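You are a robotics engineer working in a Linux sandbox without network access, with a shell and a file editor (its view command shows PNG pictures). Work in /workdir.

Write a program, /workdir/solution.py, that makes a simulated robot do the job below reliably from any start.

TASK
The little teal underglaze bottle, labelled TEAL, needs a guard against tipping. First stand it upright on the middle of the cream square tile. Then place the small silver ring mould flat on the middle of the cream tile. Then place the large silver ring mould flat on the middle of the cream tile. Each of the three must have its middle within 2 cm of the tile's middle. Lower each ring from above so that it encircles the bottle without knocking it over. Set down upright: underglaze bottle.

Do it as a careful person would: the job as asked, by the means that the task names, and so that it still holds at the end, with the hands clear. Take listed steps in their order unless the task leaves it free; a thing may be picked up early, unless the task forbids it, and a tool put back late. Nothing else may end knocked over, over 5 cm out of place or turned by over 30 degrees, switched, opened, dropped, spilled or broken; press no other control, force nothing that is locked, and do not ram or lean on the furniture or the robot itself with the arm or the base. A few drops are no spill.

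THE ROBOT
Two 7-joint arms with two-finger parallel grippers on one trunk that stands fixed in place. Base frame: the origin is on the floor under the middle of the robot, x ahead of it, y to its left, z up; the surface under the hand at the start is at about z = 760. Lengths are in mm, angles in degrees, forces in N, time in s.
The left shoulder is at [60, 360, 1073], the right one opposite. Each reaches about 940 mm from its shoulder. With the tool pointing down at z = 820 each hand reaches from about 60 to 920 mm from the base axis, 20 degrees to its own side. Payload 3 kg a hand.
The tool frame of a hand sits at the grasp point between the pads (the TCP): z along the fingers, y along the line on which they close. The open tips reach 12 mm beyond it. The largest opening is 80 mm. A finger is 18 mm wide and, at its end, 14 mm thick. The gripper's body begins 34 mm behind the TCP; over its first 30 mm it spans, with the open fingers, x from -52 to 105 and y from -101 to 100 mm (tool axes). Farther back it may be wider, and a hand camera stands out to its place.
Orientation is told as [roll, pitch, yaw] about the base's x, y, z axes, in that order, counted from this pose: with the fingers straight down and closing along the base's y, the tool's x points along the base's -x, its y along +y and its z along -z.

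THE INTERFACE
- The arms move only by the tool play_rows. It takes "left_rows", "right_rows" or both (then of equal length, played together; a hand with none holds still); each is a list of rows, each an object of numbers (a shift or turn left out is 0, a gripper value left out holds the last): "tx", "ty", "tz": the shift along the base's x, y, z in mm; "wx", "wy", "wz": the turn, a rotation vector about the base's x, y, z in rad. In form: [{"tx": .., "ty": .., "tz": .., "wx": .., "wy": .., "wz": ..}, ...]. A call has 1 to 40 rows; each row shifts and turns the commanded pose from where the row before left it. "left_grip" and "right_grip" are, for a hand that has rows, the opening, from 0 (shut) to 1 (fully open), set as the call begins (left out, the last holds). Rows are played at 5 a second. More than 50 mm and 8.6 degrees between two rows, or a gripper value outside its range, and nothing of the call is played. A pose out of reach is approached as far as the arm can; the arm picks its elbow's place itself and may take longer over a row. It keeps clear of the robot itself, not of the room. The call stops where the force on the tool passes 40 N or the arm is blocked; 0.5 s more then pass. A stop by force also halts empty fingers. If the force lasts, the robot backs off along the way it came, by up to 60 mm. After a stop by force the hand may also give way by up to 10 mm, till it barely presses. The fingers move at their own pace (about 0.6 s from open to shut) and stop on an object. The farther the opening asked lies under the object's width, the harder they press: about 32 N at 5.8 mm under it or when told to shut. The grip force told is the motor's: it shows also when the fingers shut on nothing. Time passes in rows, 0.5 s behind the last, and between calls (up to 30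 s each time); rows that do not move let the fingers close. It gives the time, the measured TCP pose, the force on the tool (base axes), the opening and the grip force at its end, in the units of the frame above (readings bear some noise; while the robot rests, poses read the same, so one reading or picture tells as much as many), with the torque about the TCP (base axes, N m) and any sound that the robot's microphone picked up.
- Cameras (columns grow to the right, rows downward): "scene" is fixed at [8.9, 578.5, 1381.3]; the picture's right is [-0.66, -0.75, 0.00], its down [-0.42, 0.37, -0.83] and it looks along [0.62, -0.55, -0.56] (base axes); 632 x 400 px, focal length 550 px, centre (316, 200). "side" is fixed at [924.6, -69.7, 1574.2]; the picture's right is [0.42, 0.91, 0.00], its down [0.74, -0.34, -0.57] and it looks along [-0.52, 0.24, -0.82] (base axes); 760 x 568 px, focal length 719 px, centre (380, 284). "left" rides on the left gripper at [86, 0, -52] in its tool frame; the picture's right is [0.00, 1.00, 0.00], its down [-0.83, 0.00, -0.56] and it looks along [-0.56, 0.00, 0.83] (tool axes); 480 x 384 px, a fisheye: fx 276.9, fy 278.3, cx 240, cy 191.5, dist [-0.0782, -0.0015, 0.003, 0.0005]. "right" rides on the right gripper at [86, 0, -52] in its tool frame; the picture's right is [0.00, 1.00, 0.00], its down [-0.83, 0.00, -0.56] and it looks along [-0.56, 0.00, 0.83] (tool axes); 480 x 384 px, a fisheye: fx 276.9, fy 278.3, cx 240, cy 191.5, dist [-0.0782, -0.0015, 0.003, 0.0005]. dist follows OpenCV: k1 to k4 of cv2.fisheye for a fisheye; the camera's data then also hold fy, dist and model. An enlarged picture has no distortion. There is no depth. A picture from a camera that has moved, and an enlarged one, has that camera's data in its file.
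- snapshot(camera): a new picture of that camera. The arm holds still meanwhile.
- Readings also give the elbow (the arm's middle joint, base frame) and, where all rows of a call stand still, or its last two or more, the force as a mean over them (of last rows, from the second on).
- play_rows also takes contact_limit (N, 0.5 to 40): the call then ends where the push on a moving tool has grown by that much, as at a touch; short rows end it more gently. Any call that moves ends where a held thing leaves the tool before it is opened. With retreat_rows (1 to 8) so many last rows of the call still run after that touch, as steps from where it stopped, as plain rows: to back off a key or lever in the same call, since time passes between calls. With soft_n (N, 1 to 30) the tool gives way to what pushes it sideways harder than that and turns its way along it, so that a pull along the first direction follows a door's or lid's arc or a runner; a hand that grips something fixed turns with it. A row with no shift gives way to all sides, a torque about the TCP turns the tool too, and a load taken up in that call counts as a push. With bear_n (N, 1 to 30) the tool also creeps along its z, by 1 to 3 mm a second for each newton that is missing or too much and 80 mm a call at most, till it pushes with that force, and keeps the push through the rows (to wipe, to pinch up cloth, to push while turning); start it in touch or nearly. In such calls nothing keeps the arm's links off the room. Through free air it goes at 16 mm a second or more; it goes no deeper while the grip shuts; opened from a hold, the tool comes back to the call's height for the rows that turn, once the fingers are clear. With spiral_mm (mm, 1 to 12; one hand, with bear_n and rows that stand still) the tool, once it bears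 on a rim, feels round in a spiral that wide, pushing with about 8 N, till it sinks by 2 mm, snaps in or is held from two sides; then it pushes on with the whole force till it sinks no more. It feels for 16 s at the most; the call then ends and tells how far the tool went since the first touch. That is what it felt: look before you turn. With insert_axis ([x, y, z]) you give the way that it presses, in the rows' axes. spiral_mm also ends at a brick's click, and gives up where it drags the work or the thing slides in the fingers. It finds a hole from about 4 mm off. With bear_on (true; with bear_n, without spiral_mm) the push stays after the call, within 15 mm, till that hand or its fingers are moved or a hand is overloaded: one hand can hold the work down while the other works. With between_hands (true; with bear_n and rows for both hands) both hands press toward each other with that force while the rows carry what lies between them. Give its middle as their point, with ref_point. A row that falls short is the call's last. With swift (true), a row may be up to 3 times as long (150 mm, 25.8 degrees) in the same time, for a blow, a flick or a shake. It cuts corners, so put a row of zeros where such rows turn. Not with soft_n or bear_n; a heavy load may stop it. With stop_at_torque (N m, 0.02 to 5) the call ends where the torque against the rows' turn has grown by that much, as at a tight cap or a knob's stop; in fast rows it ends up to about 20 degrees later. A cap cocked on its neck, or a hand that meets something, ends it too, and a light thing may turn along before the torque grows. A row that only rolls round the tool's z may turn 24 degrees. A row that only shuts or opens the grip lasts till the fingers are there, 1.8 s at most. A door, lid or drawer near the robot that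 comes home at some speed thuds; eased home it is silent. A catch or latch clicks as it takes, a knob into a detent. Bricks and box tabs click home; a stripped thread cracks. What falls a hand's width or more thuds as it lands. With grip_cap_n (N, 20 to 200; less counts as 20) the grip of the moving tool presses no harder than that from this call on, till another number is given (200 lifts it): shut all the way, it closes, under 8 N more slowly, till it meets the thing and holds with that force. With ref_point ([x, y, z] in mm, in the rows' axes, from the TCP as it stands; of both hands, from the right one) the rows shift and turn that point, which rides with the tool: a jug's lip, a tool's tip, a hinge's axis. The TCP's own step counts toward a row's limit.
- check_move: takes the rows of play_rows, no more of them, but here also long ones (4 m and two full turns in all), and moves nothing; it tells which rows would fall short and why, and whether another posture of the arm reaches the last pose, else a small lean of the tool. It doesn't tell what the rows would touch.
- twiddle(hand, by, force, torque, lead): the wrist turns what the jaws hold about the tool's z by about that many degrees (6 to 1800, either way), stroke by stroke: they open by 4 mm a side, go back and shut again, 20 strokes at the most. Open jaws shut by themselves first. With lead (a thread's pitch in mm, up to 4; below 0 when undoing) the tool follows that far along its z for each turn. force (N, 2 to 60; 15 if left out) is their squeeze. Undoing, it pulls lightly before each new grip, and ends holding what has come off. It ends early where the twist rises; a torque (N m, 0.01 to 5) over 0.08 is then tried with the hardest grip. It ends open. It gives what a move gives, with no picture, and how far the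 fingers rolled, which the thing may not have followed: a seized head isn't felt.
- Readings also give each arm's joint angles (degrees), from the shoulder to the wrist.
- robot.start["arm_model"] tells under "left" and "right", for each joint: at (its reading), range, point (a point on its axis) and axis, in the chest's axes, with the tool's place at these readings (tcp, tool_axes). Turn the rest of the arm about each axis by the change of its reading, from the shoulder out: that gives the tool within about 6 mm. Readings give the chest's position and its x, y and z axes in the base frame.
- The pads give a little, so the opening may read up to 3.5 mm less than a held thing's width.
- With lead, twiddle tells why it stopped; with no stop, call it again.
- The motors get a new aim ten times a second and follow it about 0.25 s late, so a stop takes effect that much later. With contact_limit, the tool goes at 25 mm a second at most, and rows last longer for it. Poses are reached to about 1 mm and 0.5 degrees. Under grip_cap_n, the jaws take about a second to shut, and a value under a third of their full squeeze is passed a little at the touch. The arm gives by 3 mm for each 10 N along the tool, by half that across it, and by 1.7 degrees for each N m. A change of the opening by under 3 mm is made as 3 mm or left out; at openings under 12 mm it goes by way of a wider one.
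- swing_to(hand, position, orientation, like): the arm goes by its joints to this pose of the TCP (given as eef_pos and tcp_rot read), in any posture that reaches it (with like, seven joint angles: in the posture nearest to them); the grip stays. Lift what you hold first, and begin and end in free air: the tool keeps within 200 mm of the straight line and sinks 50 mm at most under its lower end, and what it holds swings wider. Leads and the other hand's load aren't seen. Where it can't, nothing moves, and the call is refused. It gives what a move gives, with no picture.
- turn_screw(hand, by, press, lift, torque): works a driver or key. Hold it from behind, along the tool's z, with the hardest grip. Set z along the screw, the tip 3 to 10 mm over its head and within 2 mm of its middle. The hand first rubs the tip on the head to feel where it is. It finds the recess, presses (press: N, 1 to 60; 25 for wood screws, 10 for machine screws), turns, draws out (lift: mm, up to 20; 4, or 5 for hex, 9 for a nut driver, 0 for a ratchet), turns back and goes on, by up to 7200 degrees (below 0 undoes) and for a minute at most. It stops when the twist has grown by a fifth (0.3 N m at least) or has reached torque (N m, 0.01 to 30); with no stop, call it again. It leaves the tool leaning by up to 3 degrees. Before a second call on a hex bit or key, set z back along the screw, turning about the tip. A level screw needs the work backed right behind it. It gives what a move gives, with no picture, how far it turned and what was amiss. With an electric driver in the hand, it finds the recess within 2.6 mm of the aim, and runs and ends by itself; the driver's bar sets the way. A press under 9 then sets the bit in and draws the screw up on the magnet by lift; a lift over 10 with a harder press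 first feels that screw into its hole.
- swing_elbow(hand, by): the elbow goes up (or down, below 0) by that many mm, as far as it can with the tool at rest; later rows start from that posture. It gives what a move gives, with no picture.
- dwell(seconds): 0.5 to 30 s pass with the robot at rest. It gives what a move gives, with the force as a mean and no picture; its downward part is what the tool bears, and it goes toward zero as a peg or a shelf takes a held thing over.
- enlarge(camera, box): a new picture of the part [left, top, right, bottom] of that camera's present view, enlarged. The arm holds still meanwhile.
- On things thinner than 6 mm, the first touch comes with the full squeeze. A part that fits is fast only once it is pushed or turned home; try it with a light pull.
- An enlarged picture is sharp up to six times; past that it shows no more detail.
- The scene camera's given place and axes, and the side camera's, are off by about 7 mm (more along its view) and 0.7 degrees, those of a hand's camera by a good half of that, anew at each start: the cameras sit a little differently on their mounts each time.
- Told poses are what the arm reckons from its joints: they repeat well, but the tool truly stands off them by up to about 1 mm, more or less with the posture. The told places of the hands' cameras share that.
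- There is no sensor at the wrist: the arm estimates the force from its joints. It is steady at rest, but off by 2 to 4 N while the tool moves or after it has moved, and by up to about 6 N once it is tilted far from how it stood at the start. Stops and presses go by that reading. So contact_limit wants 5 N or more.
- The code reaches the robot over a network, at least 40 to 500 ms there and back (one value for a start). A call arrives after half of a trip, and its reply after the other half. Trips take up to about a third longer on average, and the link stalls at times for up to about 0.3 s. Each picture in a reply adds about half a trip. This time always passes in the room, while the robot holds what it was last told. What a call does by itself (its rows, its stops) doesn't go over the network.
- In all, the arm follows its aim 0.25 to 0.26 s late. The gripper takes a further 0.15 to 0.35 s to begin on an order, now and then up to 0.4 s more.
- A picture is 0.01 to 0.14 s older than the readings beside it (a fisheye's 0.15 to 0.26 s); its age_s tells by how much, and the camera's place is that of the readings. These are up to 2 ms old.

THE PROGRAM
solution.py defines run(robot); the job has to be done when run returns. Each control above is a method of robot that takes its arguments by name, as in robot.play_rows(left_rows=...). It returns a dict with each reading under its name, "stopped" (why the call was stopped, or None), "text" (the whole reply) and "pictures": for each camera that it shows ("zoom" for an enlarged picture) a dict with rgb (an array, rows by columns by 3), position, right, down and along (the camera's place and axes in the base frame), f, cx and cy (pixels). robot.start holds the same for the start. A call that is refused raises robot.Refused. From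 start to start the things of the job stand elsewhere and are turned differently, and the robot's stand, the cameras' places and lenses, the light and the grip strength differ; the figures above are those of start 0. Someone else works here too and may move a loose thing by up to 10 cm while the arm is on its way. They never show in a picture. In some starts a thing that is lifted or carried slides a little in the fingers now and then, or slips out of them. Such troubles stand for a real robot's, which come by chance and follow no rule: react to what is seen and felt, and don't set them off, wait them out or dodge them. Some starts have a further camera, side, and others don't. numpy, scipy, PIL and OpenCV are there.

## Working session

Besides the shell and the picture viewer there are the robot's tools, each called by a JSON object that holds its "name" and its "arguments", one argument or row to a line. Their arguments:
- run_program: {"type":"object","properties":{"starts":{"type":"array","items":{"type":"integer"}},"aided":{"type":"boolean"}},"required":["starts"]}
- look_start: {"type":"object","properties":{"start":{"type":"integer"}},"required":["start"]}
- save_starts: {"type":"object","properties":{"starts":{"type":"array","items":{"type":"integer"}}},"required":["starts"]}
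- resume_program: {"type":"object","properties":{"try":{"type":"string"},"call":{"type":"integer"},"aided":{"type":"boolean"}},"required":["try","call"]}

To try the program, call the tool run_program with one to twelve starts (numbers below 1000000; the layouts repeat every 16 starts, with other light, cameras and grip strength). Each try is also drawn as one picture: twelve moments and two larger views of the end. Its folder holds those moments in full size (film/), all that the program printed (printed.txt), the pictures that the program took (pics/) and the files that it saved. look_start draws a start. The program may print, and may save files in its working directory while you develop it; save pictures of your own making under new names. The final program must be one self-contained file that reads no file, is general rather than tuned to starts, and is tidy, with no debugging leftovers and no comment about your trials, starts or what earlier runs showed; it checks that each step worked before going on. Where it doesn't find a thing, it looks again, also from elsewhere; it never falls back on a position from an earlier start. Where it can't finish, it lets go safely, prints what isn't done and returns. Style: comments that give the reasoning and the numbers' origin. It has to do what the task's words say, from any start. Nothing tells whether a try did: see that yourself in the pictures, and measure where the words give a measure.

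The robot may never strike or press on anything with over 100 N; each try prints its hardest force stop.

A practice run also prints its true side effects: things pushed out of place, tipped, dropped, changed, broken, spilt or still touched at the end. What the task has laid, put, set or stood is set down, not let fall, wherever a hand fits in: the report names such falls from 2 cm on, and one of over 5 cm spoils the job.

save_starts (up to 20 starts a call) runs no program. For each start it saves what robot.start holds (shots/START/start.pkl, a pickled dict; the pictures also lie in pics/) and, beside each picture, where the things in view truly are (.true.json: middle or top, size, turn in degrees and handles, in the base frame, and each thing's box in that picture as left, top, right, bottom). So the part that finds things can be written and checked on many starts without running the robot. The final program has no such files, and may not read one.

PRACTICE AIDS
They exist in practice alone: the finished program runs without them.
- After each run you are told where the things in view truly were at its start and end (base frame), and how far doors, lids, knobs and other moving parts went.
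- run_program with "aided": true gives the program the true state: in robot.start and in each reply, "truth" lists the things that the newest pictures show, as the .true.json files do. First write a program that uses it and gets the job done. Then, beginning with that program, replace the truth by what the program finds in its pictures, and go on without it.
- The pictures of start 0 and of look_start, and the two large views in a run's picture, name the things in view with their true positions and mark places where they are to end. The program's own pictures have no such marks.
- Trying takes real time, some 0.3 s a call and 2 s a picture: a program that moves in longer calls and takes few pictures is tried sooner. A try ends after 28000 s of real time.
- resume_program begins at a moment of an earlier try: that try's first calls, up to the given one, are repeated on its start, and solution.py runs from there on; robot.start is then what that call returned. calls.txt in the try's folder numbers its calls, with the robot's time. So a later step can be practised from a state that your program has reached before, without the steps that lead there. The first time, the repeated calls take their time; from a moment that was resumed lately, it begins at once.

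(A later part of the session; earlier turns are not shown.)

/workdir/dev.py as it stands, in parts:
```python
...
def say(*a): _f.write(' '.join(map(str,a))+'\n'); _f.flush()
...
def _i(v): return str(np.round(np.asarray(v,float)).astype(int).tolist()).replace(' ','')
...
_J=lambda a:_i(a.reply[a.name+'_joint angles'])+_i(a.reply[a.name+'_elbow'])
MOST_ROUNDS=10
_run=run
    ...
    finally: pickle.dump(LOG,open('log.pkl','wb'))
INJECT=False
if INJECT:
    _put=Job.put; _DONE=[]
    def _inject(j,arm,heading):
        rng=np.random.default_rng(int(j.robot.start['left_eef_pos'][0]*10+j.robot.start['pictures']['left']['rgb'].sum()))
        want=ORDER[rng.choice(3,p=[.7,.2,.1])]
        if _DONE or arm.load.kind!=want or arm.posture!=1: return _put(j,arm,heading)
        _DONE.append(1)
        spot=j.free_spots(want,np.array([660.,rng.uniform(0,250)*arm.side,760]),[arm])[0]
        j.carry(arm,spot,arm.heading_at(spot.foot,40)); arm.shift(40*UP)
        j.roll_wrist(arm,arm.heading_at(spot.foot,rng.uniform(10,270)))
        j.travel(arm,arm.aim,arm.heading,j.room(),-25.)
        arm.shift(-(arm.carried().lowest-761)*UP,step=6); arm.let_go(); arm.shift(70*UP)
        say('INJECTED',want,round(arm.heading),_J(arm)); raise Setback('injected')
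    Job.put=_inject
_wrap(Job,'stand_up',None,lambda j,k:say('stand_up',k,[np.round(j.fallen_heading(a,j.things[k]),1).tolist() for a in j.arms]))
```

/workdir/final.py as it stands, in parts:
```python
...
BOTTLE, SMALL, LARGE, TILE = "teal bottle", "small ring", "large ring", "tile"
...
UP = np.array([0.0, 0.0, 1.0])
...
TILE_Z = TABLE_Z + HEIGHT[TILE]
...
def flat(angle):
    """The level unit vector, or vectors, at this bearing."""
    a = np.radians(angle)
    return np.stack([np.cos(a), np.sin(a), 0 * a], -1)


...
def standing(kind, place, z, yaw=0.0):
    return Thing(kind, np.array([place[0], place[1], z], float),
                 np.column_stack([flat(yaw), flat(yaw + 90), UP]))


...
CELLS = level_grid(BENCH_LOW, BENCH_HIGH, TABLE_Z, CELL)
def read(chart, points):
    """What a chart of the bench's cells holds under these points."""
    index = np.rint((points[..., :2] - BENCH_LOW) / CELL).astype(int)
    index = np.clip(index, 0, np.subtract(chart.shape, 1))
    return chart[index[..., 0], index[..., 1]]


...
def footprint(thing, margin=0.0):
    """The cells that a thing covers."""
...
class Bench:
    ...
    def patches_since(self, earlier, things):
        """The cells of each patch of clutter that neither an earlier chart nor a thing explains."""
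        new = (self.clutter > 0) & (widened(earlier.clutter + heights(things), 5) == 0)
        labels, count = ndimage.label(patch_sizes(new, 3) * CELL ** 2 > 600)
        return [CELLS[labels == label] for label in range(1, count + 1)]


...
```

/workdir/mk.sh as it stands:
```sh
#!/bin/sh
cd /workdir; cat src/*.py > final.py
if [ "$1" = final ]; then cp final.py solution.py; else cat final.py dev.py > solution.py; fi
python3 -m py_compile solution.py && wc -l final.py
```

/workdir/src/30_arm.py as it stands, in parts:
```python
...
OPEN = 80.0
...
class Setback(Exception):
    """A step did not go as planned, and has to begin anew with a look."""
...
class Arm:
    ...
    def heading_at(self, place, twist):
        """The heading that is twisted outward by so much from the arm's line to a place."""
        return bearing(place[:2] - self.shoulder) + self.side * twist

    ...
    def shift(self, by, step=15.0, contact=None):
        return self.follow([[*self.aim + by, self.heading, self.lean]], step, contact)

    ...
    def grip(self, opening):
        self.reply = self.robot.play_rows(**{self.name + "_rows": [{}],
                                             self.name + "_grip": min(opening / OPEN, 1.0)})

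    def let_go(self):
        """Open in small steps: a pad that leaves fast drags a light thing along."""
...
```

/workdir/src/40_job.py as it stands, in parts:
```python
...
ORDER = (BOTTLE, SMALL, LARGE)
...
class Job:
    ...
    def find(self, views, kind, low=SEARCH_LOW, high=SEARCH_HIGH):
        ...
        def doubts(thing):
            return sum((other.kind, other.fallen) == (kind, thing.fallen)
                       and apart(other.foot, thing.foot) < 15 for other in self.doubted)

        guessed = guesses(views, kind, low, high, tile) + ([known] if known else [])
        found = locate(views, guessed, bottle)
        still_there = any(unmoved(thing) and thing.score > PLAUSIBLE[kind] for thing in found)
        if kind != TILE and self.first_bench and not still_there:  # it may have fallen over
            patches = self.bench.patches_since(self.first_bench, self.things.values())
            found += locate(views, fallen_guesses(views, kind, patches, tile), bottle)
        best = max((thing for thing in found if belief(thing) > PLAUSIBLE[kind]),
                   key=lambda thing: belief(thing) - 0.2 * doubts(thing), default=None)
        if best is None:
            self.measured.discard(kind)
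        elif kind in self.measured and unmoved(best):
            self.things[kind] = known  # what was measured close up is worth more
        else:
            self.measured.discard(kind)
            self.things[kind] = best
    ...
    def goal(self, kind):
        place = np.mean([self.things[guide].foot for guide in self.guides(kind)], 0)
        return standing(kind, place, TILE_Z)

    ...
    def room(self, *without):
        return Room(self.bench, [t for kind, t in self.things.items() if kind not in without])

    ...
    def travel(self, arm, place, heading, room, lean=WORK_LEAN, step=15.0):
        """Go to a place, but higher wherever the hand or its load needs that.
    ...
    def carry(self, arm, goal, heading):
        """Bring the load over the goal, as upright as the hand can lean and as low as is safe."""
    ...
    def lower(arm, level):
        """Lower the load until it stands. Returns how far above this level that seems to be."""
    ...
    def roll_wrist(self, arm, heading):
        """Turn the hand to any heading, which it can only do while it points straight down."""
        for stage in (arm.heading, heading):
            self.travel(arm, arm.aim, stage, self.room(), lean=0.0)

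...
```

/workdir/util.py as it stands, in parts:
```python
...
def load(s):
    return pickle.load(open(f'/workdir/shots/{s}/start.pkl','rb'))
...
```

```bash
cd /workdir && python3 - <<'E'
p='src/40_job.py'; s=open(p).read()
s=s.replace("""            patches = self.bench.patches_since(self.first_bench, self.things.values())
""","""            patches = self.bench.patches_since(self.first_bench, self.things.values())
            patches += [CELLS[footprint(tile, 20)]] if tile else []
""")
open(p,'w').write(s)
p='dev.py'; s=open(p).read()
s=s.replace("INJECT=False\nif INJECT:","INJECT=2\nif INJECT==2:\n"+'''    _put=Job.put; _DONE=[]
    def _inject(j,arm,heading):
        rng=np.random.default_rng(int(j.robot.start['left_eef_pos'][0]*10+j.robot.start['pictures']['left']['rgb'].sum()))
        want=ORDER[rng.choice(3,p=[.3,.35,.35])]
        if _DONE or arm.load.kind!=want: return _put(j,arm,heading)
        _DONE.append(1); off=rng.uniform(10,40)*flat(rng.uniform(0,360))
        spot=standing(want,j.goal(want).foot+off,TILE_Z)
        j.carry(arm,spot,heading)
        if want==BOTTLE:
            arm.shift(40*UP)
            j.roll_wrist(arm,arm.heading_at(spot.foot,rng.uniform(60,250)))
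            j.travel(arm,arm.aim,arm.heading,j.room(),-25.); j.lower(arm,TILE_Z); arm.let_go(); arm.shift(70*UP)
        else:
            arm.grip(OPEN); arm.grip(0); arm.shift(5*UP)
        say('INJECTED',want,round(arm.heading),_i(off)); raise Setback('injected')
    Job.put=_inject
if INJECT==1:''')
s=s.replace("MOST_ROUNDS=10","MOST_ROUNDS=12")
open(p,'w').write(s)
E
./mk.sh
```

```text
1431 final.py
```

{"name": "run_program", "arguments": {
  "starts": [72,74,76,77,78,79,80,81],
  "aided": true
}}

```text
start 72: the program ran to its end; ended at 523 s after 234 calls; force stops 0; side effects: none; picture: runs/020_start72/film.png
truly, at the start (base frame, mm): underglaze bottle middle [650.0, 70.0, 798.0], turned 180.0 degrees; bisque tile face top [572.0, -257.0, 769.0], turned -71.0 degrees; small ring mould middle [555.0, -103.0, 776.0], turned -101.0 degrees; bisque tile middle [572.0, -257.0, 764.0], turned -67.0 degrees; large ring mould middle [553.0, 129.0, 776.0], turned 155.0 degrees; bottle cap middle [650.0, 70.0, 829.0], turned 180.0 degrees; stirring stick middle [879.0, 220.0, 853.0], turned -177.0 degrees; glaze brush middle [871.0, 230.0, 854.0], turned -174.0 degrees; brush beaker middle [900.0, 230.0, 808.0], turned -180.0 degrees; calliper wing nut middle [555.0, -420.0, 774.0], turned to 0.0 degrees (shut 0.0, open 180.0); banding wheel top middle [910.0, 10.0, 817.0], turned to 0.0 degrees (shut 0.0, open 360.0); glaze jar lid middle [880.0, 370.0, 844.0], turned -90.0 degrees; calliper leg middle [629.0, -397.0, 766.0], turned to 0.0 degrees (shut 0.0, open 60.0); banding wheel middle [910.0, 10.0, 781.0], turned 180.0 degrees; glaze jar middle [880.0, 370.0, 804.0], turned -90.0 degrees; wooden callipers middle [643.0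, -438.0, 769.0], turned -180.0 degrees
truly, at the end (base frame, mm): underglaze bottle middle [572.0, -256.0, 807.0], turned 136.0 degrees; bisque tile face top [572.0, -257.0, 769.0], turned -71.0 degrees; small ring mould middle [572.0, -255.0, 785.0], turned -117.0 degrees; bisque tile middle [572.0, -257.0, 764.0], turned -67.0 degrees; large ring mould middle [572.0, -255.0, 785.0], turned 122.0 degrees; bottle cap middle [572.0, -256.0, 838.0], turned 136.0 degrees; calliper wing nut middle [555.0, -420.0, 774.0], turned to 0.0 degrees (shut 0.0, open 180.0); calliper leg middle [629.0, -397.0, 766.0], turned to 0.0 degrees (shut 0.0, open 60.0); wooden callipers middle [643.0, -438.0, 769.0], turned -180.0 degrees; rubber stamp middle [610.0, -600.0, 795.0], turned -90.0 degrees; wine glass middle [820.0, -510.0, 857.0], turned -180.0 degrees; glaze jar lid middle [880.0, 370.0, 844.0], turned -90.0 degrees; lid middle [950.0, -410.0, 1047.0], turned -100.0 degrees; ink pad lid middle [595.0, -730.0, 777.0], turned to -0.0 degrees (shut 0.0, open 150.0); ink pad middle [600.0, -730.0, 767.0], turned -180.0 degrees
truly, parts that move: calliper wing nut turns from 0 (shut) to 180 (open) degrees: 0 at the start, 0 to 0 on the way, 0 at the end; banding wheel top turns from 0 (shut) to 360 (open) degrees: 0 at the start, 0 to 0 on the way, 0 at the end; calliper leg turns from 0 (shut) to 60 (open) degrees: 0 at the start, 0 to 0 on the way, 0 at the end; ink pad lid turns from 0 (shut) to 150 (open) degrees: -0 at the start, -0 to -0 on the way, -0 at the end
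Looking again: injected.
Done: the bottle stands on the tile inside both rings.

start 74: the program ran to its end; ended at 540 s after 237 calls; force stops 0; side effects: none; picture: runs/020_start74/film.png
truly, at the start (base frame, mm): underglaze bottle middle [700.0, 70.0, 798.0], turned 180.0 degrees; bisque tile face top [712.0, -93.0, 769.0], turned -112.0 degrees; small ring mould middle [699.0, -337.0, 776.0], turned -128.0 degrees; bisque tile middle [712.0, -93.0, 764.0], turned -108.0 degrees; large ring mould middle [625.0, 377.0, 776.0], turned -38.0 degrees; calliper wing nut middle [605.0, -420.0, 774.0], turned to 0.0 degrees (shut 0.0, open 180.0); bottle cap middle [700.0, 70.0, 829.0], turned 180.0 degrees; calliper leg middle [679.0, -397.0, 766.0], turned to 0.0 degrees (shut 0.0, open 60.0); wooden callipers middle [693.0, -438.0, 769.0], turned 180.0 degrees; stirring stick middle [929.0, 220.0, 853.0], turned -177.0 degrees; glaze brush middle [921.0, 230.0, 854.0], turned -174.0 degrees; glaze jar lid middle [930.0, 370.0, 844.0], turned -90.0 degrees; glaze jar middle [930.0, 370.0, 804.0], turned -90.0 degrees; rubber stamp middle [660.0, -600.0, 795.0], turned -90.0 degrees; brush beaker middle [950.0, 230.0, 808.0], turned 180.0 degrees; wine glass middle [870.0, -510.0, 857.0], turned 180.0 degrees
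truly, at the end (base frame, mm): underglaze bottle middle [711.0, -93.0, 807.0], turned 169.0 degrees; bisque tile face top [712.0, -93.0, 769.0], turned -112.0 degrees; small ring mould middle [712.0, -93.0, 785.0], turned -67.0 degrees; bisque tile middle [712.0, -93.0, 764.0], turned -108.0 degrees; large ring mould middle [711.0, -93.0, 785.0], turned -75.0 degrees; calliper wing nut middle [605.0, -420.0, 774.0], turned to 0.0 degrees (shut 0.0, open 180.0); calliper leg middle [679.0, -397.0, 766.0], turned to 0.0 degrees (shut 0.0, open 60.0); wooden callipers middle [693.0, -438.0, 769.0], turned 180.0 degrees; rubber stamp middle [660.0, -600.0, 795.0], turned -90.0 degrees; wine glass middle [870.0, -510.0, 857.0], turned 180.0 degrees; ink pad lid middle [645.0, -730.0, 777.0], turned to -0.0 degrees (shut 0.0, open 150.0)
truly, parts that move: calliper wing nut turns from 0 (shut) to 180 (open) degrees: 0 at the start, 0 to 0 on the way, 0 at the end; calliper leg turns from 0 (shut) to 60 (open) degrees: 0 at the start, 0 to 0 on the way, 0 at the end; ink pad lid turns from 0 (shut) to 150 (open) degrees: -0 at the start, -0 to -0 on the way, -0 at the end; banding wheel top turns from 0 (shut) to 360 (open) degrees: 0 at the start, 0 to 0 on the way, 0 at the end
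Looking again: injected.
Done: the bottle stands on the tile inside both rings.

start 76: the program ran to its end; ended at 488 s after 227 calls; force stops 0; side effects: ring mould on the floor; ring mould doesn't lie flat; picture: runs/020_start76/film.png
truly, at the start (base frame, mm): underglaze bottle middle [650.0, 20.0, 798.0], turned 180.0 degrees; bisque tile face top [773.0, -194.0, 769.0], turned -12.0 degrees; small ring mould middle [706.0, -326.0, 776.0], turned -63.0 degrees; bisque tile middle [773.0, -194.0, 764.0], turned -8.0 degrees; large ring mould middle [604.0, 319.0, 776.0], turned -114.0 degrees; bottle cap middle [650.0, 20.0, 829.0], turned 180.0 degrees; calliper wing nut middle [555.0, -470.0, 774.0], turned to 0.0 degrees (shut 0.0, open 180.0); calliper leg middle [629.0, -447.0, 766.0], turned to 0.0 degrees (shut 0.0, open 60.0); wooden callipers middle [643.0, -488.0, 769.0], turned 180.0 degrees; stirring stick middle [879.0, 170.0, 853.0], turned -177.0 degrees; glaze brush middle [871.0, 180.0, 854.0], turned -174.0 degrees
truly, at the end (base frame, mm): underglaze bottle middle [774.0, -197.0, 807.0], turned 169.0 degrees; bisque tile face top [773.0, -194.0, 769.0], turned -12.0 degrees; small ring mould middle [190.0, 172.0, 24.0], turned 133.0 degrees; bisque tile middle [773.0, -194.0, 764.0], turned -8.0 degrees; large ring mould middle [604.0, 319.0, 776.0], turned -114.0 degrees; calliper wing nut middle [555.0, -470.0, 774.0], turned to 0.0 degrees (shut 0.0, open 180.0); calliper leg middle [629.0, -447.0, 766.0], turned to 0.0 degrees (shut 0.0, open 60.0); wooden callipers middle [643.0, -488.0, 769.0], turned 180.0 degrees; rubber stamp middle [610.0, -650.0, 795.0], turned -90.0 degrees; wine glass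 middle [820.0, -560.0, 857.0], turned 180.0 degrees; bottle cap middle [774.0, -197.0, 838.0], turned 169.0 degrees; lid middle [950.0, -460.0, 1047.0], turned -100.0 degrees; glaze jar lid middle [880.0, 320.0, 844.0], turned -90.0 degrees
truly, parts that move: calliper wing nut turns from 0 (shut) to 180 (open) degrees: 0 at the start, 0 to 0 on the way, 0 at the end; calliper leg turns from 0 (shut) to 60 (open) degrees: 0 at the start, 0 to 0 on the way, 0 at the end; banding wheel top turns from 0 (shut) to 360 (open) degrees: 0 at the start, 0 to 0 on the way, 0 at the end
Looking again: injected.
Looking again: the small ring is not where I saw it.
Looking again: the small ring is not where I saw it.
Looking again: the small ring is not where I saw it.
Looking again: the small ring is not where I saw it.
Looking again: the small ring is not where I saw it.
Looking again: the small ring is not where I saw it.
Not done: small ring, large ring.

start 77: the program ran to its end; ended at 358 s after 186 calls; force stops 0; side effects: none; picture: runs/020_start77/film.png
truly, at the start (base frame, mm): underglaze bottle middle [650.0, 20.0, 798.0], turned 180.0 degrees; bisque tile face top [575.0, -154.0, 769.0], turned 117.0 degrees; small ring mould middle [745.0, -168.0, 776.0], turned 101.0 degrees; bisque tile middle [575.0, -154.0, 764.0], turned 121.0 degrees; large ring mould middle [771.0, 84.0, 776.0], turned -94.0 degrees; calliper wing nut middle [555.0, -470.0, 774.0], turned to 0.0 degrees (shut 0.0, open 180.0); calliper leg middle [629.0, -447.0, 766.0], turned to 0.0 degrees (shut 0.0, open 60.0); bottle cap middle [650.0, 20.0, 829.0], turned 180.0 degrees; wooden callipers middle [643.0, -488.0, 769.0], turned 180.0 degrees; wine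 glass middle [820.0, -560.0, 857.0], turned 180.0 degrees; rubber stamp middle [610.0, -650.0, 795.0], turned -90.0 degrees; stirring stick middle [879.0, 170.0, 853.0], turned -177.0 degrees; glaze brush middle [871.0, 180.0, 854.0], turned -174.0 degrees; lid middle [950.0, -460.0, 1047.0], turned -100.0 degrees; glaze jar lid middle [880.0, 320.0, 844.0], turned -90.0 degrees; brush beaker middle [900.0, 180.0, 808.0], turned 180.0 degrees
truly, at the end (base frame, mm): underglaze bottle middle [572.0, -155.0, 807.0], turned 160.0 degrees; bisque tile face top [575.0, -154.0, 769.0], turned 117.0 degrees; small ring mould middle [572.0, -154.0, 785.0], turned 120.0 degrees; bisque tile middle [575.0, -154.0, 764.0], turned 121.0 degrees; large ring mould middle [570.0, -153.0, 785.0], turned -110.0 degrees; calliper wing nut middle [555.0, -470.0, 774.0], turned to 0.0 degrees (shut 0.0, open 180.0); calliper leg middle [629.0, -447.0, 766.0], turned to 0.0 degrees (shut 0.0, open 60.0); wooden callipers middle [643.0, -488.0, 769.0], turned 180.0 degrees; bottle cap middle [572.0, -155.0, 838.0], turned 160.0 degrees; rubber stamp middle [610.0, -650.0, 795.0], turned -90.0 degrees; wine glass middle [820.0, -560.0, 857.0], turned 180.0 degrees; lid middle [950.0, -460.0, 1047.0], turned -100.0 degrees; glaze jar lid middle [880.0, 320.0, 844.0], turned -90.0 degrees
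truly, parts that move: calliper wing nut turns from 0 (shut) to 180 (open) degrees: 0 at the start, 0 to 0 on the way, 0 at the end; calliper leg turns from 0 (shut) to 60 (open) degrees: 0 at the start, 0 to 0 on the way, 0 at the end; banding wheel top turns from 0 (shut) to 360 (open) degrees: 0 at the start, 0 to 0 on the way, 0 at the end
Looking again: injected.
Done: the bottle stands on the tile inside both rings.

start 78: the program ran to its end; ended at 536 s after 234 calls; force stops 0; side effects: none; picture: runs/020_start78/film.png
truly, at the start (base frame, mm): underglaze bottle middle [700.0, 70.0, 798.0], turned 180.0 degrees; bisque tile face top [725.0, -173.0, 769.0], turned -6.0 degrees; small ring mould middle [601.0, -227.0, 776.0], turned 180.0 degrees; bisque tile middle [725.0, -173.0, 764.0], turned -2.0 degrees; large ring mould middle [835.0, 149.0, 776.0], turned 30.0 degrees; bottle cap middle [700.0, 70.0, 829.0], turned 180.0 degrees; calliper wing nut middle [605.0, -420.0, 774.0], turned to 0.0 degrees (shut 0.0, open 180.0); calliper leg middle [679.0, -397.0, 766.0], turned to 0.0 degrees (shut 0.0, open 60.0); wooden callipers middle [693.0, -438.0, 769.0], turned 180.0 degrees; stirring stick middle [929.0, 220.0, 853.0], turned -177.0 degrees; glaze brush middle [921.0, 230.0, 854.0], turned -174.0 degrees; glaze jar lid middle [930.0, 370.0, 844.0], turned -90.0 degrees; wine glass middle [870.0, -510.0, 857.0], turned 180.0 degrees; rubber stamp middle [660.0, -600.0, 795.0], turned -90.0 degrees; brush beaker middle [950.0, 230.0, 808.0], turned 180.0 degrees; glaze jar middle [930.0, 370.0, 804.0], turned -90.0 degrees
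truly, at the end (base frame, mm): underglaze bottle middle [726.0, -174.0, 807.0], turned 171.0 degrees; bisque tile face top [725.0, -173.0, 769.0], turned -6.0 degrees; small ring mould middle [728.0, -175.0, 785.0], turned 175.0 degrees; bisque tile middle [725.0, -173.0, 764.0], turned -2.0 degrees; large ring mould middle [727.0, -174.0, 785.0], turned 1.0 degrees; calliper wing nut middle [605.0, -420.0, 774.0], turned to 0.0 degrees (shut 0.0, open 180.0); calliper leg middle [679.0, -397.0, 766.0], turned to 0.0 degrees (shut 0.0, open 60.0); wooden callipers middle [693.0, -438.0, 769.0], turned 180.0 degrees; rubber stamp middle [660.0, -600.0, 795.0], turned -90.0 degrees; bottle cap middle [726.0, -174.0, 838.0], turned 171.0 degrees; wine glass middle [870.0, -510.0, 857.0], turned 180.0 degrees; ink pad lid middle [645.0, -730.0, 777.0], turned to -0.0 degrees (shut 0.0, open 150.0)
truly, parts that move: calliper wing nut turns from 0 (shut) to 180 (open) degrees: 0 at the start, 0 to 0 on the way, 0 at the end; calliper leg turns from 0 (shut) to 60 (open) degrees: 0 at the start, 0 to 0 on the way, 0 at the end; ink pad lid turns from 0 (shut) to 150 (open) degrees: -0 at the start, -0 to -0 on the way, -0 at the end; banding wheel top turns from 0 (shut) to 360 (open) degrees: 0 at the start, 0 to 0 on the way, 0 at the end
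Looking again: injected.
Done: the bottle stands on the tile inside both rings.

start 79: the program ran to its end; ended at 626 s after 266 calls; force stops 0; side effects: ring mould on the floor; ring mould doesn't lie flat; picture: runs/020_start79/film.png
truly, at the start (base frame, mm): underglaze bottle middle [650.0, 20.0, 798.0], turned 180.0 degrees; bisque tile face top [561.0, -192.0, 769.0], turned -25.0 degrees; small ring mould middle [600.0, -398.0, 776.0], turned 11.0 degrees; bisque tile middle [561.0, -192.0, 764.0], turned -21.0 degrees; large ring mould middle [707.0, -100.0, 776.0], turned -73.0 degrees; bottle cap middle [650.0, 20.0, 829.0], turned 180.0 degrees; calliper wing nut middle [555.0, -470.0, 774.0], turned to 0.0 degrees (shut 0.0, open 180.0); calliper leg middle [629.0, -447.0, 766.0], turned to 0.0 degrees (shut 0.0, open 60.0); wooden callipers middle [643.0, -488.0, 769.0], turned 180.0 degrees; stirring stick middle [879.0, 170.0, 853.0], turned -177.0 degrees; glaze brush middle [871.0, 180.0, 854.0], turned -174.0 degrees; brush beaker middle [900.0, 180.0, 808.0], turned 180.0 degrees; glaze jar lid middle [880.0, 320.0, 844.0], turned -90.0 degrees; banding wheel top middle [910.0, -40.0, 817.0], turned to 0.0 degrees (shut 0.0, open 360.0); rubber stamp middle [610.0, -650.0, 795.0], turned -90.0 degrees; glaze jar middle [880.0, 320.0, 804.0], turned -90.0 degrees
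truly, at the end (base frame, mm): underglaze bottle middle [562.0, -190.0, 807.0], turned 162.0 degrees; bisque tile face top [561.0, -192.0, 769.0], turned -25.0 degrees; small ring mould middle [1309.0, -2394.0, 24.0], turned 117.0 degrees; bisque tile middle [561.0, -192.0, 764.0], turned -21.0 degrees; large ring mould middle [707.0, -100.0, 776.0], turned -73.0 degrees; calliper wing nut middle [555.0, -470.0, 774.0], turned to 0.0 degrees (shut 0.0, open 180.0); calliper leg middle [629.0, -447.0, 766.0], turned to 0.0 degrees (shut 0.0, open 60.0); wooden callipers middle [643.0, -488.0, 769.0], turned 180.0 degrees; bottle cap middle [562.0, -190.0, 838.0], turned 162.0 degrees; rubber stamp middle [610.0, -650.0, 795.0], turned -90.0 degrees; wine glass middle [820.0, -560.0, 857.0], turned 180.0 degrees; lid middle [950.0, -460.0, 1047.0], turned -100.0 degrees; glaze jar lid middle [880.0, 320.0, 844.0], turned -90.0 degrees
truly, parts that move: calliper wing nut turns from 0 (shut) to 180 (open) degrees: 0 at the start, 0 to 0 on the way, 0 at the end; calliper leg turns from 0 (shut) to 60 (open) degrees: 0 at the start, 0 to 0 on the way, 0 at the end; banding wheel top turns from 0 (shut) to 360 (open) degrees: 0 at the start, 0 to 0 on the way, 0 at the end; ink pad lid turns from 0 (shut) to 150 (open) degrees: -0 at the start, -0 to -0 on the way, -0 at the end
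Looking again: injected.
Looking again: the jaws missed the small ring.
Looking again: the small ring is not where I saw it.
Looking again: the small ring is not where I saw it.
Looking again: the small ring is not where I saw it.
Looking again: the jaws missed the small ring.
Looking again: the small ring is not where I saw it.
Not done: small ring, large ring.

start 80: the program ran to its end; ended at 542 s after 235 calls; force stops 0; side effects: none; picture: runs/020_start80/film.png
truly, at the start (base frame, mm): underglaze bottle middle [600.0, 120.0, 798.0], turned 180.0 degrees; bisque tile face top [613.0, -81.0, 769.0], turned -72.0 degrees; small ring mould middle [539.0, 39.0, 776.0], turned -45.0 degrees; bisque tile middle [613.0, -81.0, 764.0], turned -68.0 degrees; large ring mould middle [586.0, 363.0, 776.0], turned -52.0 degrees; bottle cap middle [600.0, 120.0, 829.0], turned 180.0 degrees; glaze jar lid middle [830.0, 420.0, 844.0], turned -90.0 degrees; unfired clay bowl middle [870.0, -150.0, 787.0], turned -180.0 degrees; stirring stick middle [829.0, 270.0, 853.0], turned -177.0 degrees; glaze brush middle [821.0, 280.0, 854.0], turned -174.0 degrees; calliper leg middle [579.0, -347.0, 766.0], turned to 0.0 degrees (shut 0.0, open 60.0); glaze jar middle [830.0, 420.0, 804.0], turned -90.0 degrees; white wine bottle middle [900.0, -360.0, 908.0], turned -100.0 degrees; banding wheel top middle [860.0, 60.0, 817.0], turned to 0.0 degrees (shut 0.0, open 360.0); brush beaker middle [850.0, 280.0, 808.0], turned -180.0 degrees; wine glass middle [770.0, -460.0, 857.0], turned -180.0 degrees
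truly, at the end (base frame, mm): underglaze bottle middle [613.0, -79.0, 807.0], turned 164.0 degrees; bisque tile face top [613.0, -81.0, 769.0], turned -72.0 degrees; small ring mould middle [613.0, -79.0, 785.0], turned -50.0 degrees; bisque tile middle [613.0, -81.0, 764.0], turned -68.0 degrees; large ring mould middle [612.0, -78.0, 785.0], turned -92.0 degrees; calliper wing nut middle [505.0, -370.0, 774.0], turned to 0.0 degrees (shut 0.0, open 180.0); rubber stamp middle [560.0, -550.0, 795.0], turned -90.0 degrees; wooden callipers middle [593.0, -388.0, 769.0], turned -180.0 degrees; wine glass middle [770.0, -460.0, 857.0], turned -180.0 degrees; calliper leg middle [579.0, -347.0, 766.0], turned to 0.0 degrees (shut 0.0, open 60.0); lid middle [900.0, -360.0, 1047.0], turned -100.0 degrees; glaze jar lid middle [830.0, 420.0, 844.0], turned -90.0 degrees; ink pad lid middle [545.0, -680.0, 777.0], turned to -0.0 degrees (shut 0.0, open 150.0); ink pad middle [550.0, -680.0, 767.0], turned -180.0 degrees; stirring stick middle [829.0, 270.0, 853.0], turned -177.0 degrees; glaze brush middle [821.0, 280.0, 854.0], turned -174.0 degrees
truly, parts that move: calliper leg turns from 0 (shut) to 60 (open) degrees: 0 at the start, 0 to 0 on the way, 0 at the end; banding wheel top turns from 0 (shut) to 360 (open) degrees: 0 at the start, 0 to 0 on the way, 0 at the end; calliper wing nut turns from 0 (shut) to 180 (open) degrees: 0 at the start, 0 to 0 on the way, 0 at the end; ink pad lid turns from 0 (shut) to 150 (open) degrees: -0 at the start, -0 to -0 on the way, -0 at the end
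Looking again: injected.
Done: the bottle stands on the tile inside both rings.

start 81: the program ran to its end; ended at 499 s after 236 calls; force stops 0; side effects: none; picture: runs/020_start81/film.png
truly, at the start (base frame, mm): underglaze bottle middle [650.0, 70.0, 798.0], turned 180.0 degrees; bisque tile face top [555.0, 107.0, 769.0], turned -88.0 degrees; small ring mould middle [632.0, -188.0, 776.0], turned -87.0 degrees; bisque tile middle [555.0, 107.0, 764.0], turned -84.0 degrees; large ring mould middle [720.0, 231.0, 776.0], turned 154.0 degrees; calliper leg middle [629.0, -397.0, 766.0], turned to 0.0 degrees (shut 0.0, open 60.0); calliper wing nut middle [555.0, -420.0, 774.0], turned to 0.0 degrees (shut 0.0, open 180.0); bottle cap middle [650.0, 70.0, 829.0], turned 180.0 degrees; wooden callipers middle [643.0, -438.0, 769.0], turned 180.0 degrees; unfired clay bowl middle [920.0, -200.0, 787.0], turned 180.0 degrees; stirring stick middle [879.0, 220.0, 853.0], turned -177.0 degrees; glaze brush middle [871.0, 230.0, 854.0], turned -174.0 degrees; wine glass middle [820.0, -510.0, 857.0], turned 180.0 degrees; glaze jar lid middle [880.0, 370.0, 844.0], turned -90.0 degrees; banding wheel top middle [910.0, 10.0, 817.0], turned to 0.0 degrees (shut 0.0, open 360.0); rubber stamp middle [610.0, -600.0, 795.0], turned -90.0 degrees
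truly, at the end (base frame, mm): underglaze bottle middle [555.0, 106.0, 807.0], turned 178.0 degrees; bisque tile face top [555.0, 107.0, 769.0], turned -88.0 degrees; small ring mould middle [555.0, 106.0, 785.0], turned -61.0 degrees; bisque tile middle [555.0, 107.0, 764.0], turned -84.0 degrees; large ring mould middle [556.0, 106.0, 785.0], turned 148.0 degrees; calliper wing nut middle [555.0, -420.0, 774.0], turned to 0.0 degrees (shut 0.0, open 180.0); calliper leg middle [629.0, -397.0, 766.0], turned to 0.0 degrees (shut 0.0, open 60.0); wooden callipers middle [643.0, -438.0, 769.0], turned 180.0 degrees; rubber stamp middle [610.0, -600.0, 795.0], turned -90.0 degrees; wine glass middle [820.0, -510.0, 857.0], turned 180.0 degrees; bottle cap middle [555.0, 106.0, 838.0], turned 178.0 degrees; lid middle [950.0, -410.0, 1047.0], turned -100.0 degrees; ink pad lid middle [595.0, -730.0, 777.0], turned to -0.0 degrees (shut 0.0, open 150.0); glaze jar lid middle [880.0, 370.0, 844.0], turned -90.0 degrees; ink pad middle [600.0, -730.0, 767.0], turned 180.0 degrees
truly, parts that move: calliper leg turns from 0 (shut) to 60 (open) degrees: 0 at the start, 0 to 0 on the way, 0 at the end; calliper wing nut turns from 0 (shut) to 180 (open) degrees: 0 at the start, 0 to 0 on the way, 0 at the end; banding wheel top turns from 0 (shut) to 360 (open) degrees: 0 at the start, 0 to 0 on the way, 0 at the end; ink pad lid turns from 0 (shut) to 150 (open) degrees: -0 at the start, -0 to -0 on the way, -0 at the end
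Looking again: injected.
Done: the bottle stands on the tile inside both rings.
```

```bash
cd /workdir && for s in 72 74 77 78 80 81; do echo "== $s"; grep -A6 -E "INJECTED" runs/020_start$s/full.txt | grep -v PRINT | cut -c1-200; done; for s in 76 79; do echo "== $s"; grep -A26 -E "INJECTED" runs/020_start$s/full.txt | grep -v PRINT | sed -E 's/survey.*\| s/survey s/' | cut -c1-130; done
```

```text
== 72
INJECTED teal bottle -170 [-5,20,0]
178s c81 #24 survey t[573,-253,760]d[1,4,0] 0.54/0.8 | b[605,-223,786]t90y-169d[0,3,0]T91 0.57/0.7 | l[551,132,760]d[-2,3,0] 0.59/1.0 | s[553,-100,760]d[-2,3,0] 0.58/1.0 open ['b', 's', 'l']
stand_up teal bottle [[5.6, 190.6], [0.7, -169.4]]
   #25 look_closely b[605,-225,786]t90y-170d[0,1,0]T91 0.62/0.7
   #25 hold b[605,-225,786]t90y-170d[0,1,0]T91 0.00/0.0 in [-2,-1,-45] w 33.3 F [0,-2,2]
   #26 hold b[604,-226,804]t90y-170d[-1,0,0]T91 0.66/0.0 in [-1,0,-44] w 33.3 F [0,-1,0]
== 74
INJECTED teal bottle -219 [-13,4,0]
181s c82 #24 survey t[710,-90,760]d[-2,3,0] 0.51/0.9 | b[725,-105,786]t90y140d[-1,3,0]T90 0.52/0.6 | l[624,378,760]d[-1,1,0] 0.52/1.0 | s[697,-333,760]d[-2,4,0] 0.66/0.9 open ['b', 's', 'l']
stand_up teal bottle [[3.8, 139.7], [1.9, -220.3]]
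   #25 look_closely b[726,-107,786]t90y140d[0,1,0]T90 0.59/0.7
   #25 hold b[726,-107,786]t90y140d[0,0,0]T90 0.00/0.0 in [-2,0,-46] w 33.8 F [0,0,1]
   #26 hold b[727,-106,804]t90y140d[1,2,-1]T90 0.65/0.0 in [-2,-2,-46] w 33.8 F [1,1,-2]
== 77
INJECTED small ring -18 [27,12,0]
190s c107 #37 survey t[573,-157,760]d[-2,-3,0] 0.65/1.0 | b[572,-156,769]d[0,-1,0] 0.55/0.9 | l[772,82,760]d[1,-2,0] 0.57/1.0 | s[695,-113,760]d[1,-1,0] 0.57/0.9 open ['s', 'l']
move small ring left -1 -82 -70 cost 5.9 None
   #38 look_closely s[693,-112,760]d[-1,0,0] 0.63/1.0
   #39 pick s[694,-112,760]d[0,0,0] 0.58/1.0
   #39 hold s[694,-112,760]d[0,0,0] 0.58/1.0 in [5,0,-27] w 48.8 F [4,-3,-2]
== 78
INJECTED teal bottle -71 [-18,-1,0]
175s c80 #24 survey t[722,-166,760]d[-3,7,0] 0.56/0.8 | b[693,-127,786]t90y-70d[3,3,0]T91 0.45/0.6 | l[838,150,760]d[3,1,0] 0.57/1.0 | s[600,-225,760]d[-1,2,0] 0.56/1.0 open ['b', 's', 'l']
stand_up teal bottle [[inf, -29.1], [1.3, -70.5]]
   #25 look_closely b[693,-129,786]t90y-73d[1,0,0]T91 0.48/0.6
   #25 hold b[693,-129,786]t90y-73d[1,0,0]T91 0.00/0.0 in [-2,1,-46] w 33.6 F [1,-2,1]
   #26 hold b[693,-131,805]t90y-73d[1,0,1]T91 0.61/0.0 in [-2,1,-45] w 33.6 F [-2,-1,-2]
== 80
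INJECTED teal bottle -218 [-36,-8,0]
184s c82 #24 survey t[614,-79,760]d[1,2,0] 0.41/0.8 | b[606,-113,786]t90y141d[1,2,0]T91 0.58/0.7 | l[589,367,760]d[3,4,0] 0.55/1.0 | s[540,42,760]d[1,3,0] 0.62/1.0 open ['b', 's', 'l']
stand_up teal bottle [[0.6, 141.4], [1.9, -218.6]]
   #25 look_closely b[605,-114,786]t90y141d[0,1,0]T91 0.62/0.7
   #25 hold b[605,-114,786]t90y141d[-1,-1,0]T91 0.00/0.0 in [-2,0,-45] w 33.4 F [0,-1,-2]
   #26 hold b[603,-114,803]t90y141d[-2,-1,-1]T91 0.65/1.0 in [-1,1,-45] w 33.4 F [0,0,-1]
== 81
INJECTED teal bottle 164 [35,-6,0]
166s c83 #24 survey t[557,108,760]d[2,1,0] 0.49/0.9 | b[631,88,786]t90y164d[1,0,0]T88 0.56/0.7 | l[722,231,760]d[2,0,0] 0.56/1.0 | s[635,-189,760]d[3,-1,0] 0.57/1.0 open ['b', 's', 'l']
stand_up teal bottle [[0.8, 164.5], [1.7, -195.5]]
   #25 look_closely b[630,87,786]t90y164d[0,-1,0]T88 0.57/0.7
   #25 hold b[630,87,786]t90y164d[0,0,0]T89 0.00/0.0 in [-3,0,-45] w 33.6 F [-1,-1,2]
   #26 hold b[630,89,804]t88y165d[0,0,0]T89 0.76/0.0 in [-1,-1,-45] w 33.6 F [-2,0,0]
== 76
INJECTED small ring -27 [-33,21,0]
210s c109 #38 survey s[790,-197,795]t90y161d[585,-364,771]T90 0.40/0.7 open ['s', 'l']
stand_up small ring [[inf, -19.0], [44.7, -199.0]]
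   #39 look_closely NOT small ring
   #40 look_closely NOT small ring
261s c131 #48 survey s[786,-203,795]t90y139d[584,-364,771]T90 0.46/0.5 open ['s', 'l']
stand_up small ring [[inf, -27.7], [43.7, -220.9]]
   #49 look_closely NOT small ring
   #50 look_closely NOT small ring
310s c153 #58 survey s[760,-197,795]t90y66d[576,-355,771]T90 0.43/0.6 open ['s', 'l']
stand_up small ring [[inf, 65.9], [22.7, -255.9]]
   #59 look_closely NOT small ring
   #60 look_closely NOT small ring
361s c175 #68 survey s[774,-212,795]t90y57d[592,-371,771]T90 0.43/0.7 open ['s', 'l']
stand_up small ring [[inf, 57.2], [57.7, -257.4]]
   #69 look_closely NOT small ring
   #70 look_closely NOT small ring
411s c197 #78 survey s[791,-209,795]t90y144d[589,-372,771]T90 0.46/0.5 open ['s', 'l']
stand_up small ring [[inf, -27.9], [45.8, -216.2]]
   #79 look_closely NOT small ring
   #80 look_closely NOT small ring
== 79
INJECTED small ring -21 [-7,-17,0]
  !! small ring moved [890.0, -1576.0, 25.0] [1097.0, -1980.0, 25.0] 90
  !! small ring moved [1097.0, -1980.0, 25.0] [1259.0, -2297.0, 25.0] 90
  !! small ring moved [1259.0, -2297.0, 25.0] [1309.0, -2394.0, 24.0] 90
218s c107 #37 survey s[553,-259,786]t90y180d[-772,2135,762]T90 0.55/0.4 open ['s', 'l']
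stand_up small ring [[14.7, 179.9], [10.1, -180.1]]
   #38 look_closely s[551,-268,786]t90y180d[-774,2126,762]T90 0.58/0.7
   #38 hold s[551,-268,786]t90y180d[-774,2126,762]T90 0.00/0.0 in [0,1,-27] w 0.0 F [-1,0,1]
310s c140 #46 survey s[545,-185,795]t90y40d[-752,2219,771]T90 0.44/1.0 open ['s', 'l']
stand_up small ring [[52.0, 39.8], [53.9, -140.2]]
   #47 look_closely NOT small ring
   #48 look_closely NOT small ring
367s c162 #56 survey s[544,-186,795]t90y42d[-753,2218,771]T90 0.38/0.8 open ['s', 'l']
stand_up small ring [[53.4, 41.7], [53.6, -138.3]]
   #57 look_closely NOT small ring
   #58 look_closely NOT small ring
420s c184 #66 survey s[554,-192,795]t90y44d[-743,2213,771]T90 0.37/0.8 open ['s', 'l']
stand_up small ring [[44.4, 43.8], [45.0, -136.2]]
   #67 look_closely NOT small ring
   #68 look_closely NOT small ring
474s c206 #76 survey s[519,-256,786]t90y-0d[-774,2138,762]T90 0.54/0.2 open ['s', 'l']
stand_up small ring [[14.0, 179.7], [9.6, -180.3]]
```

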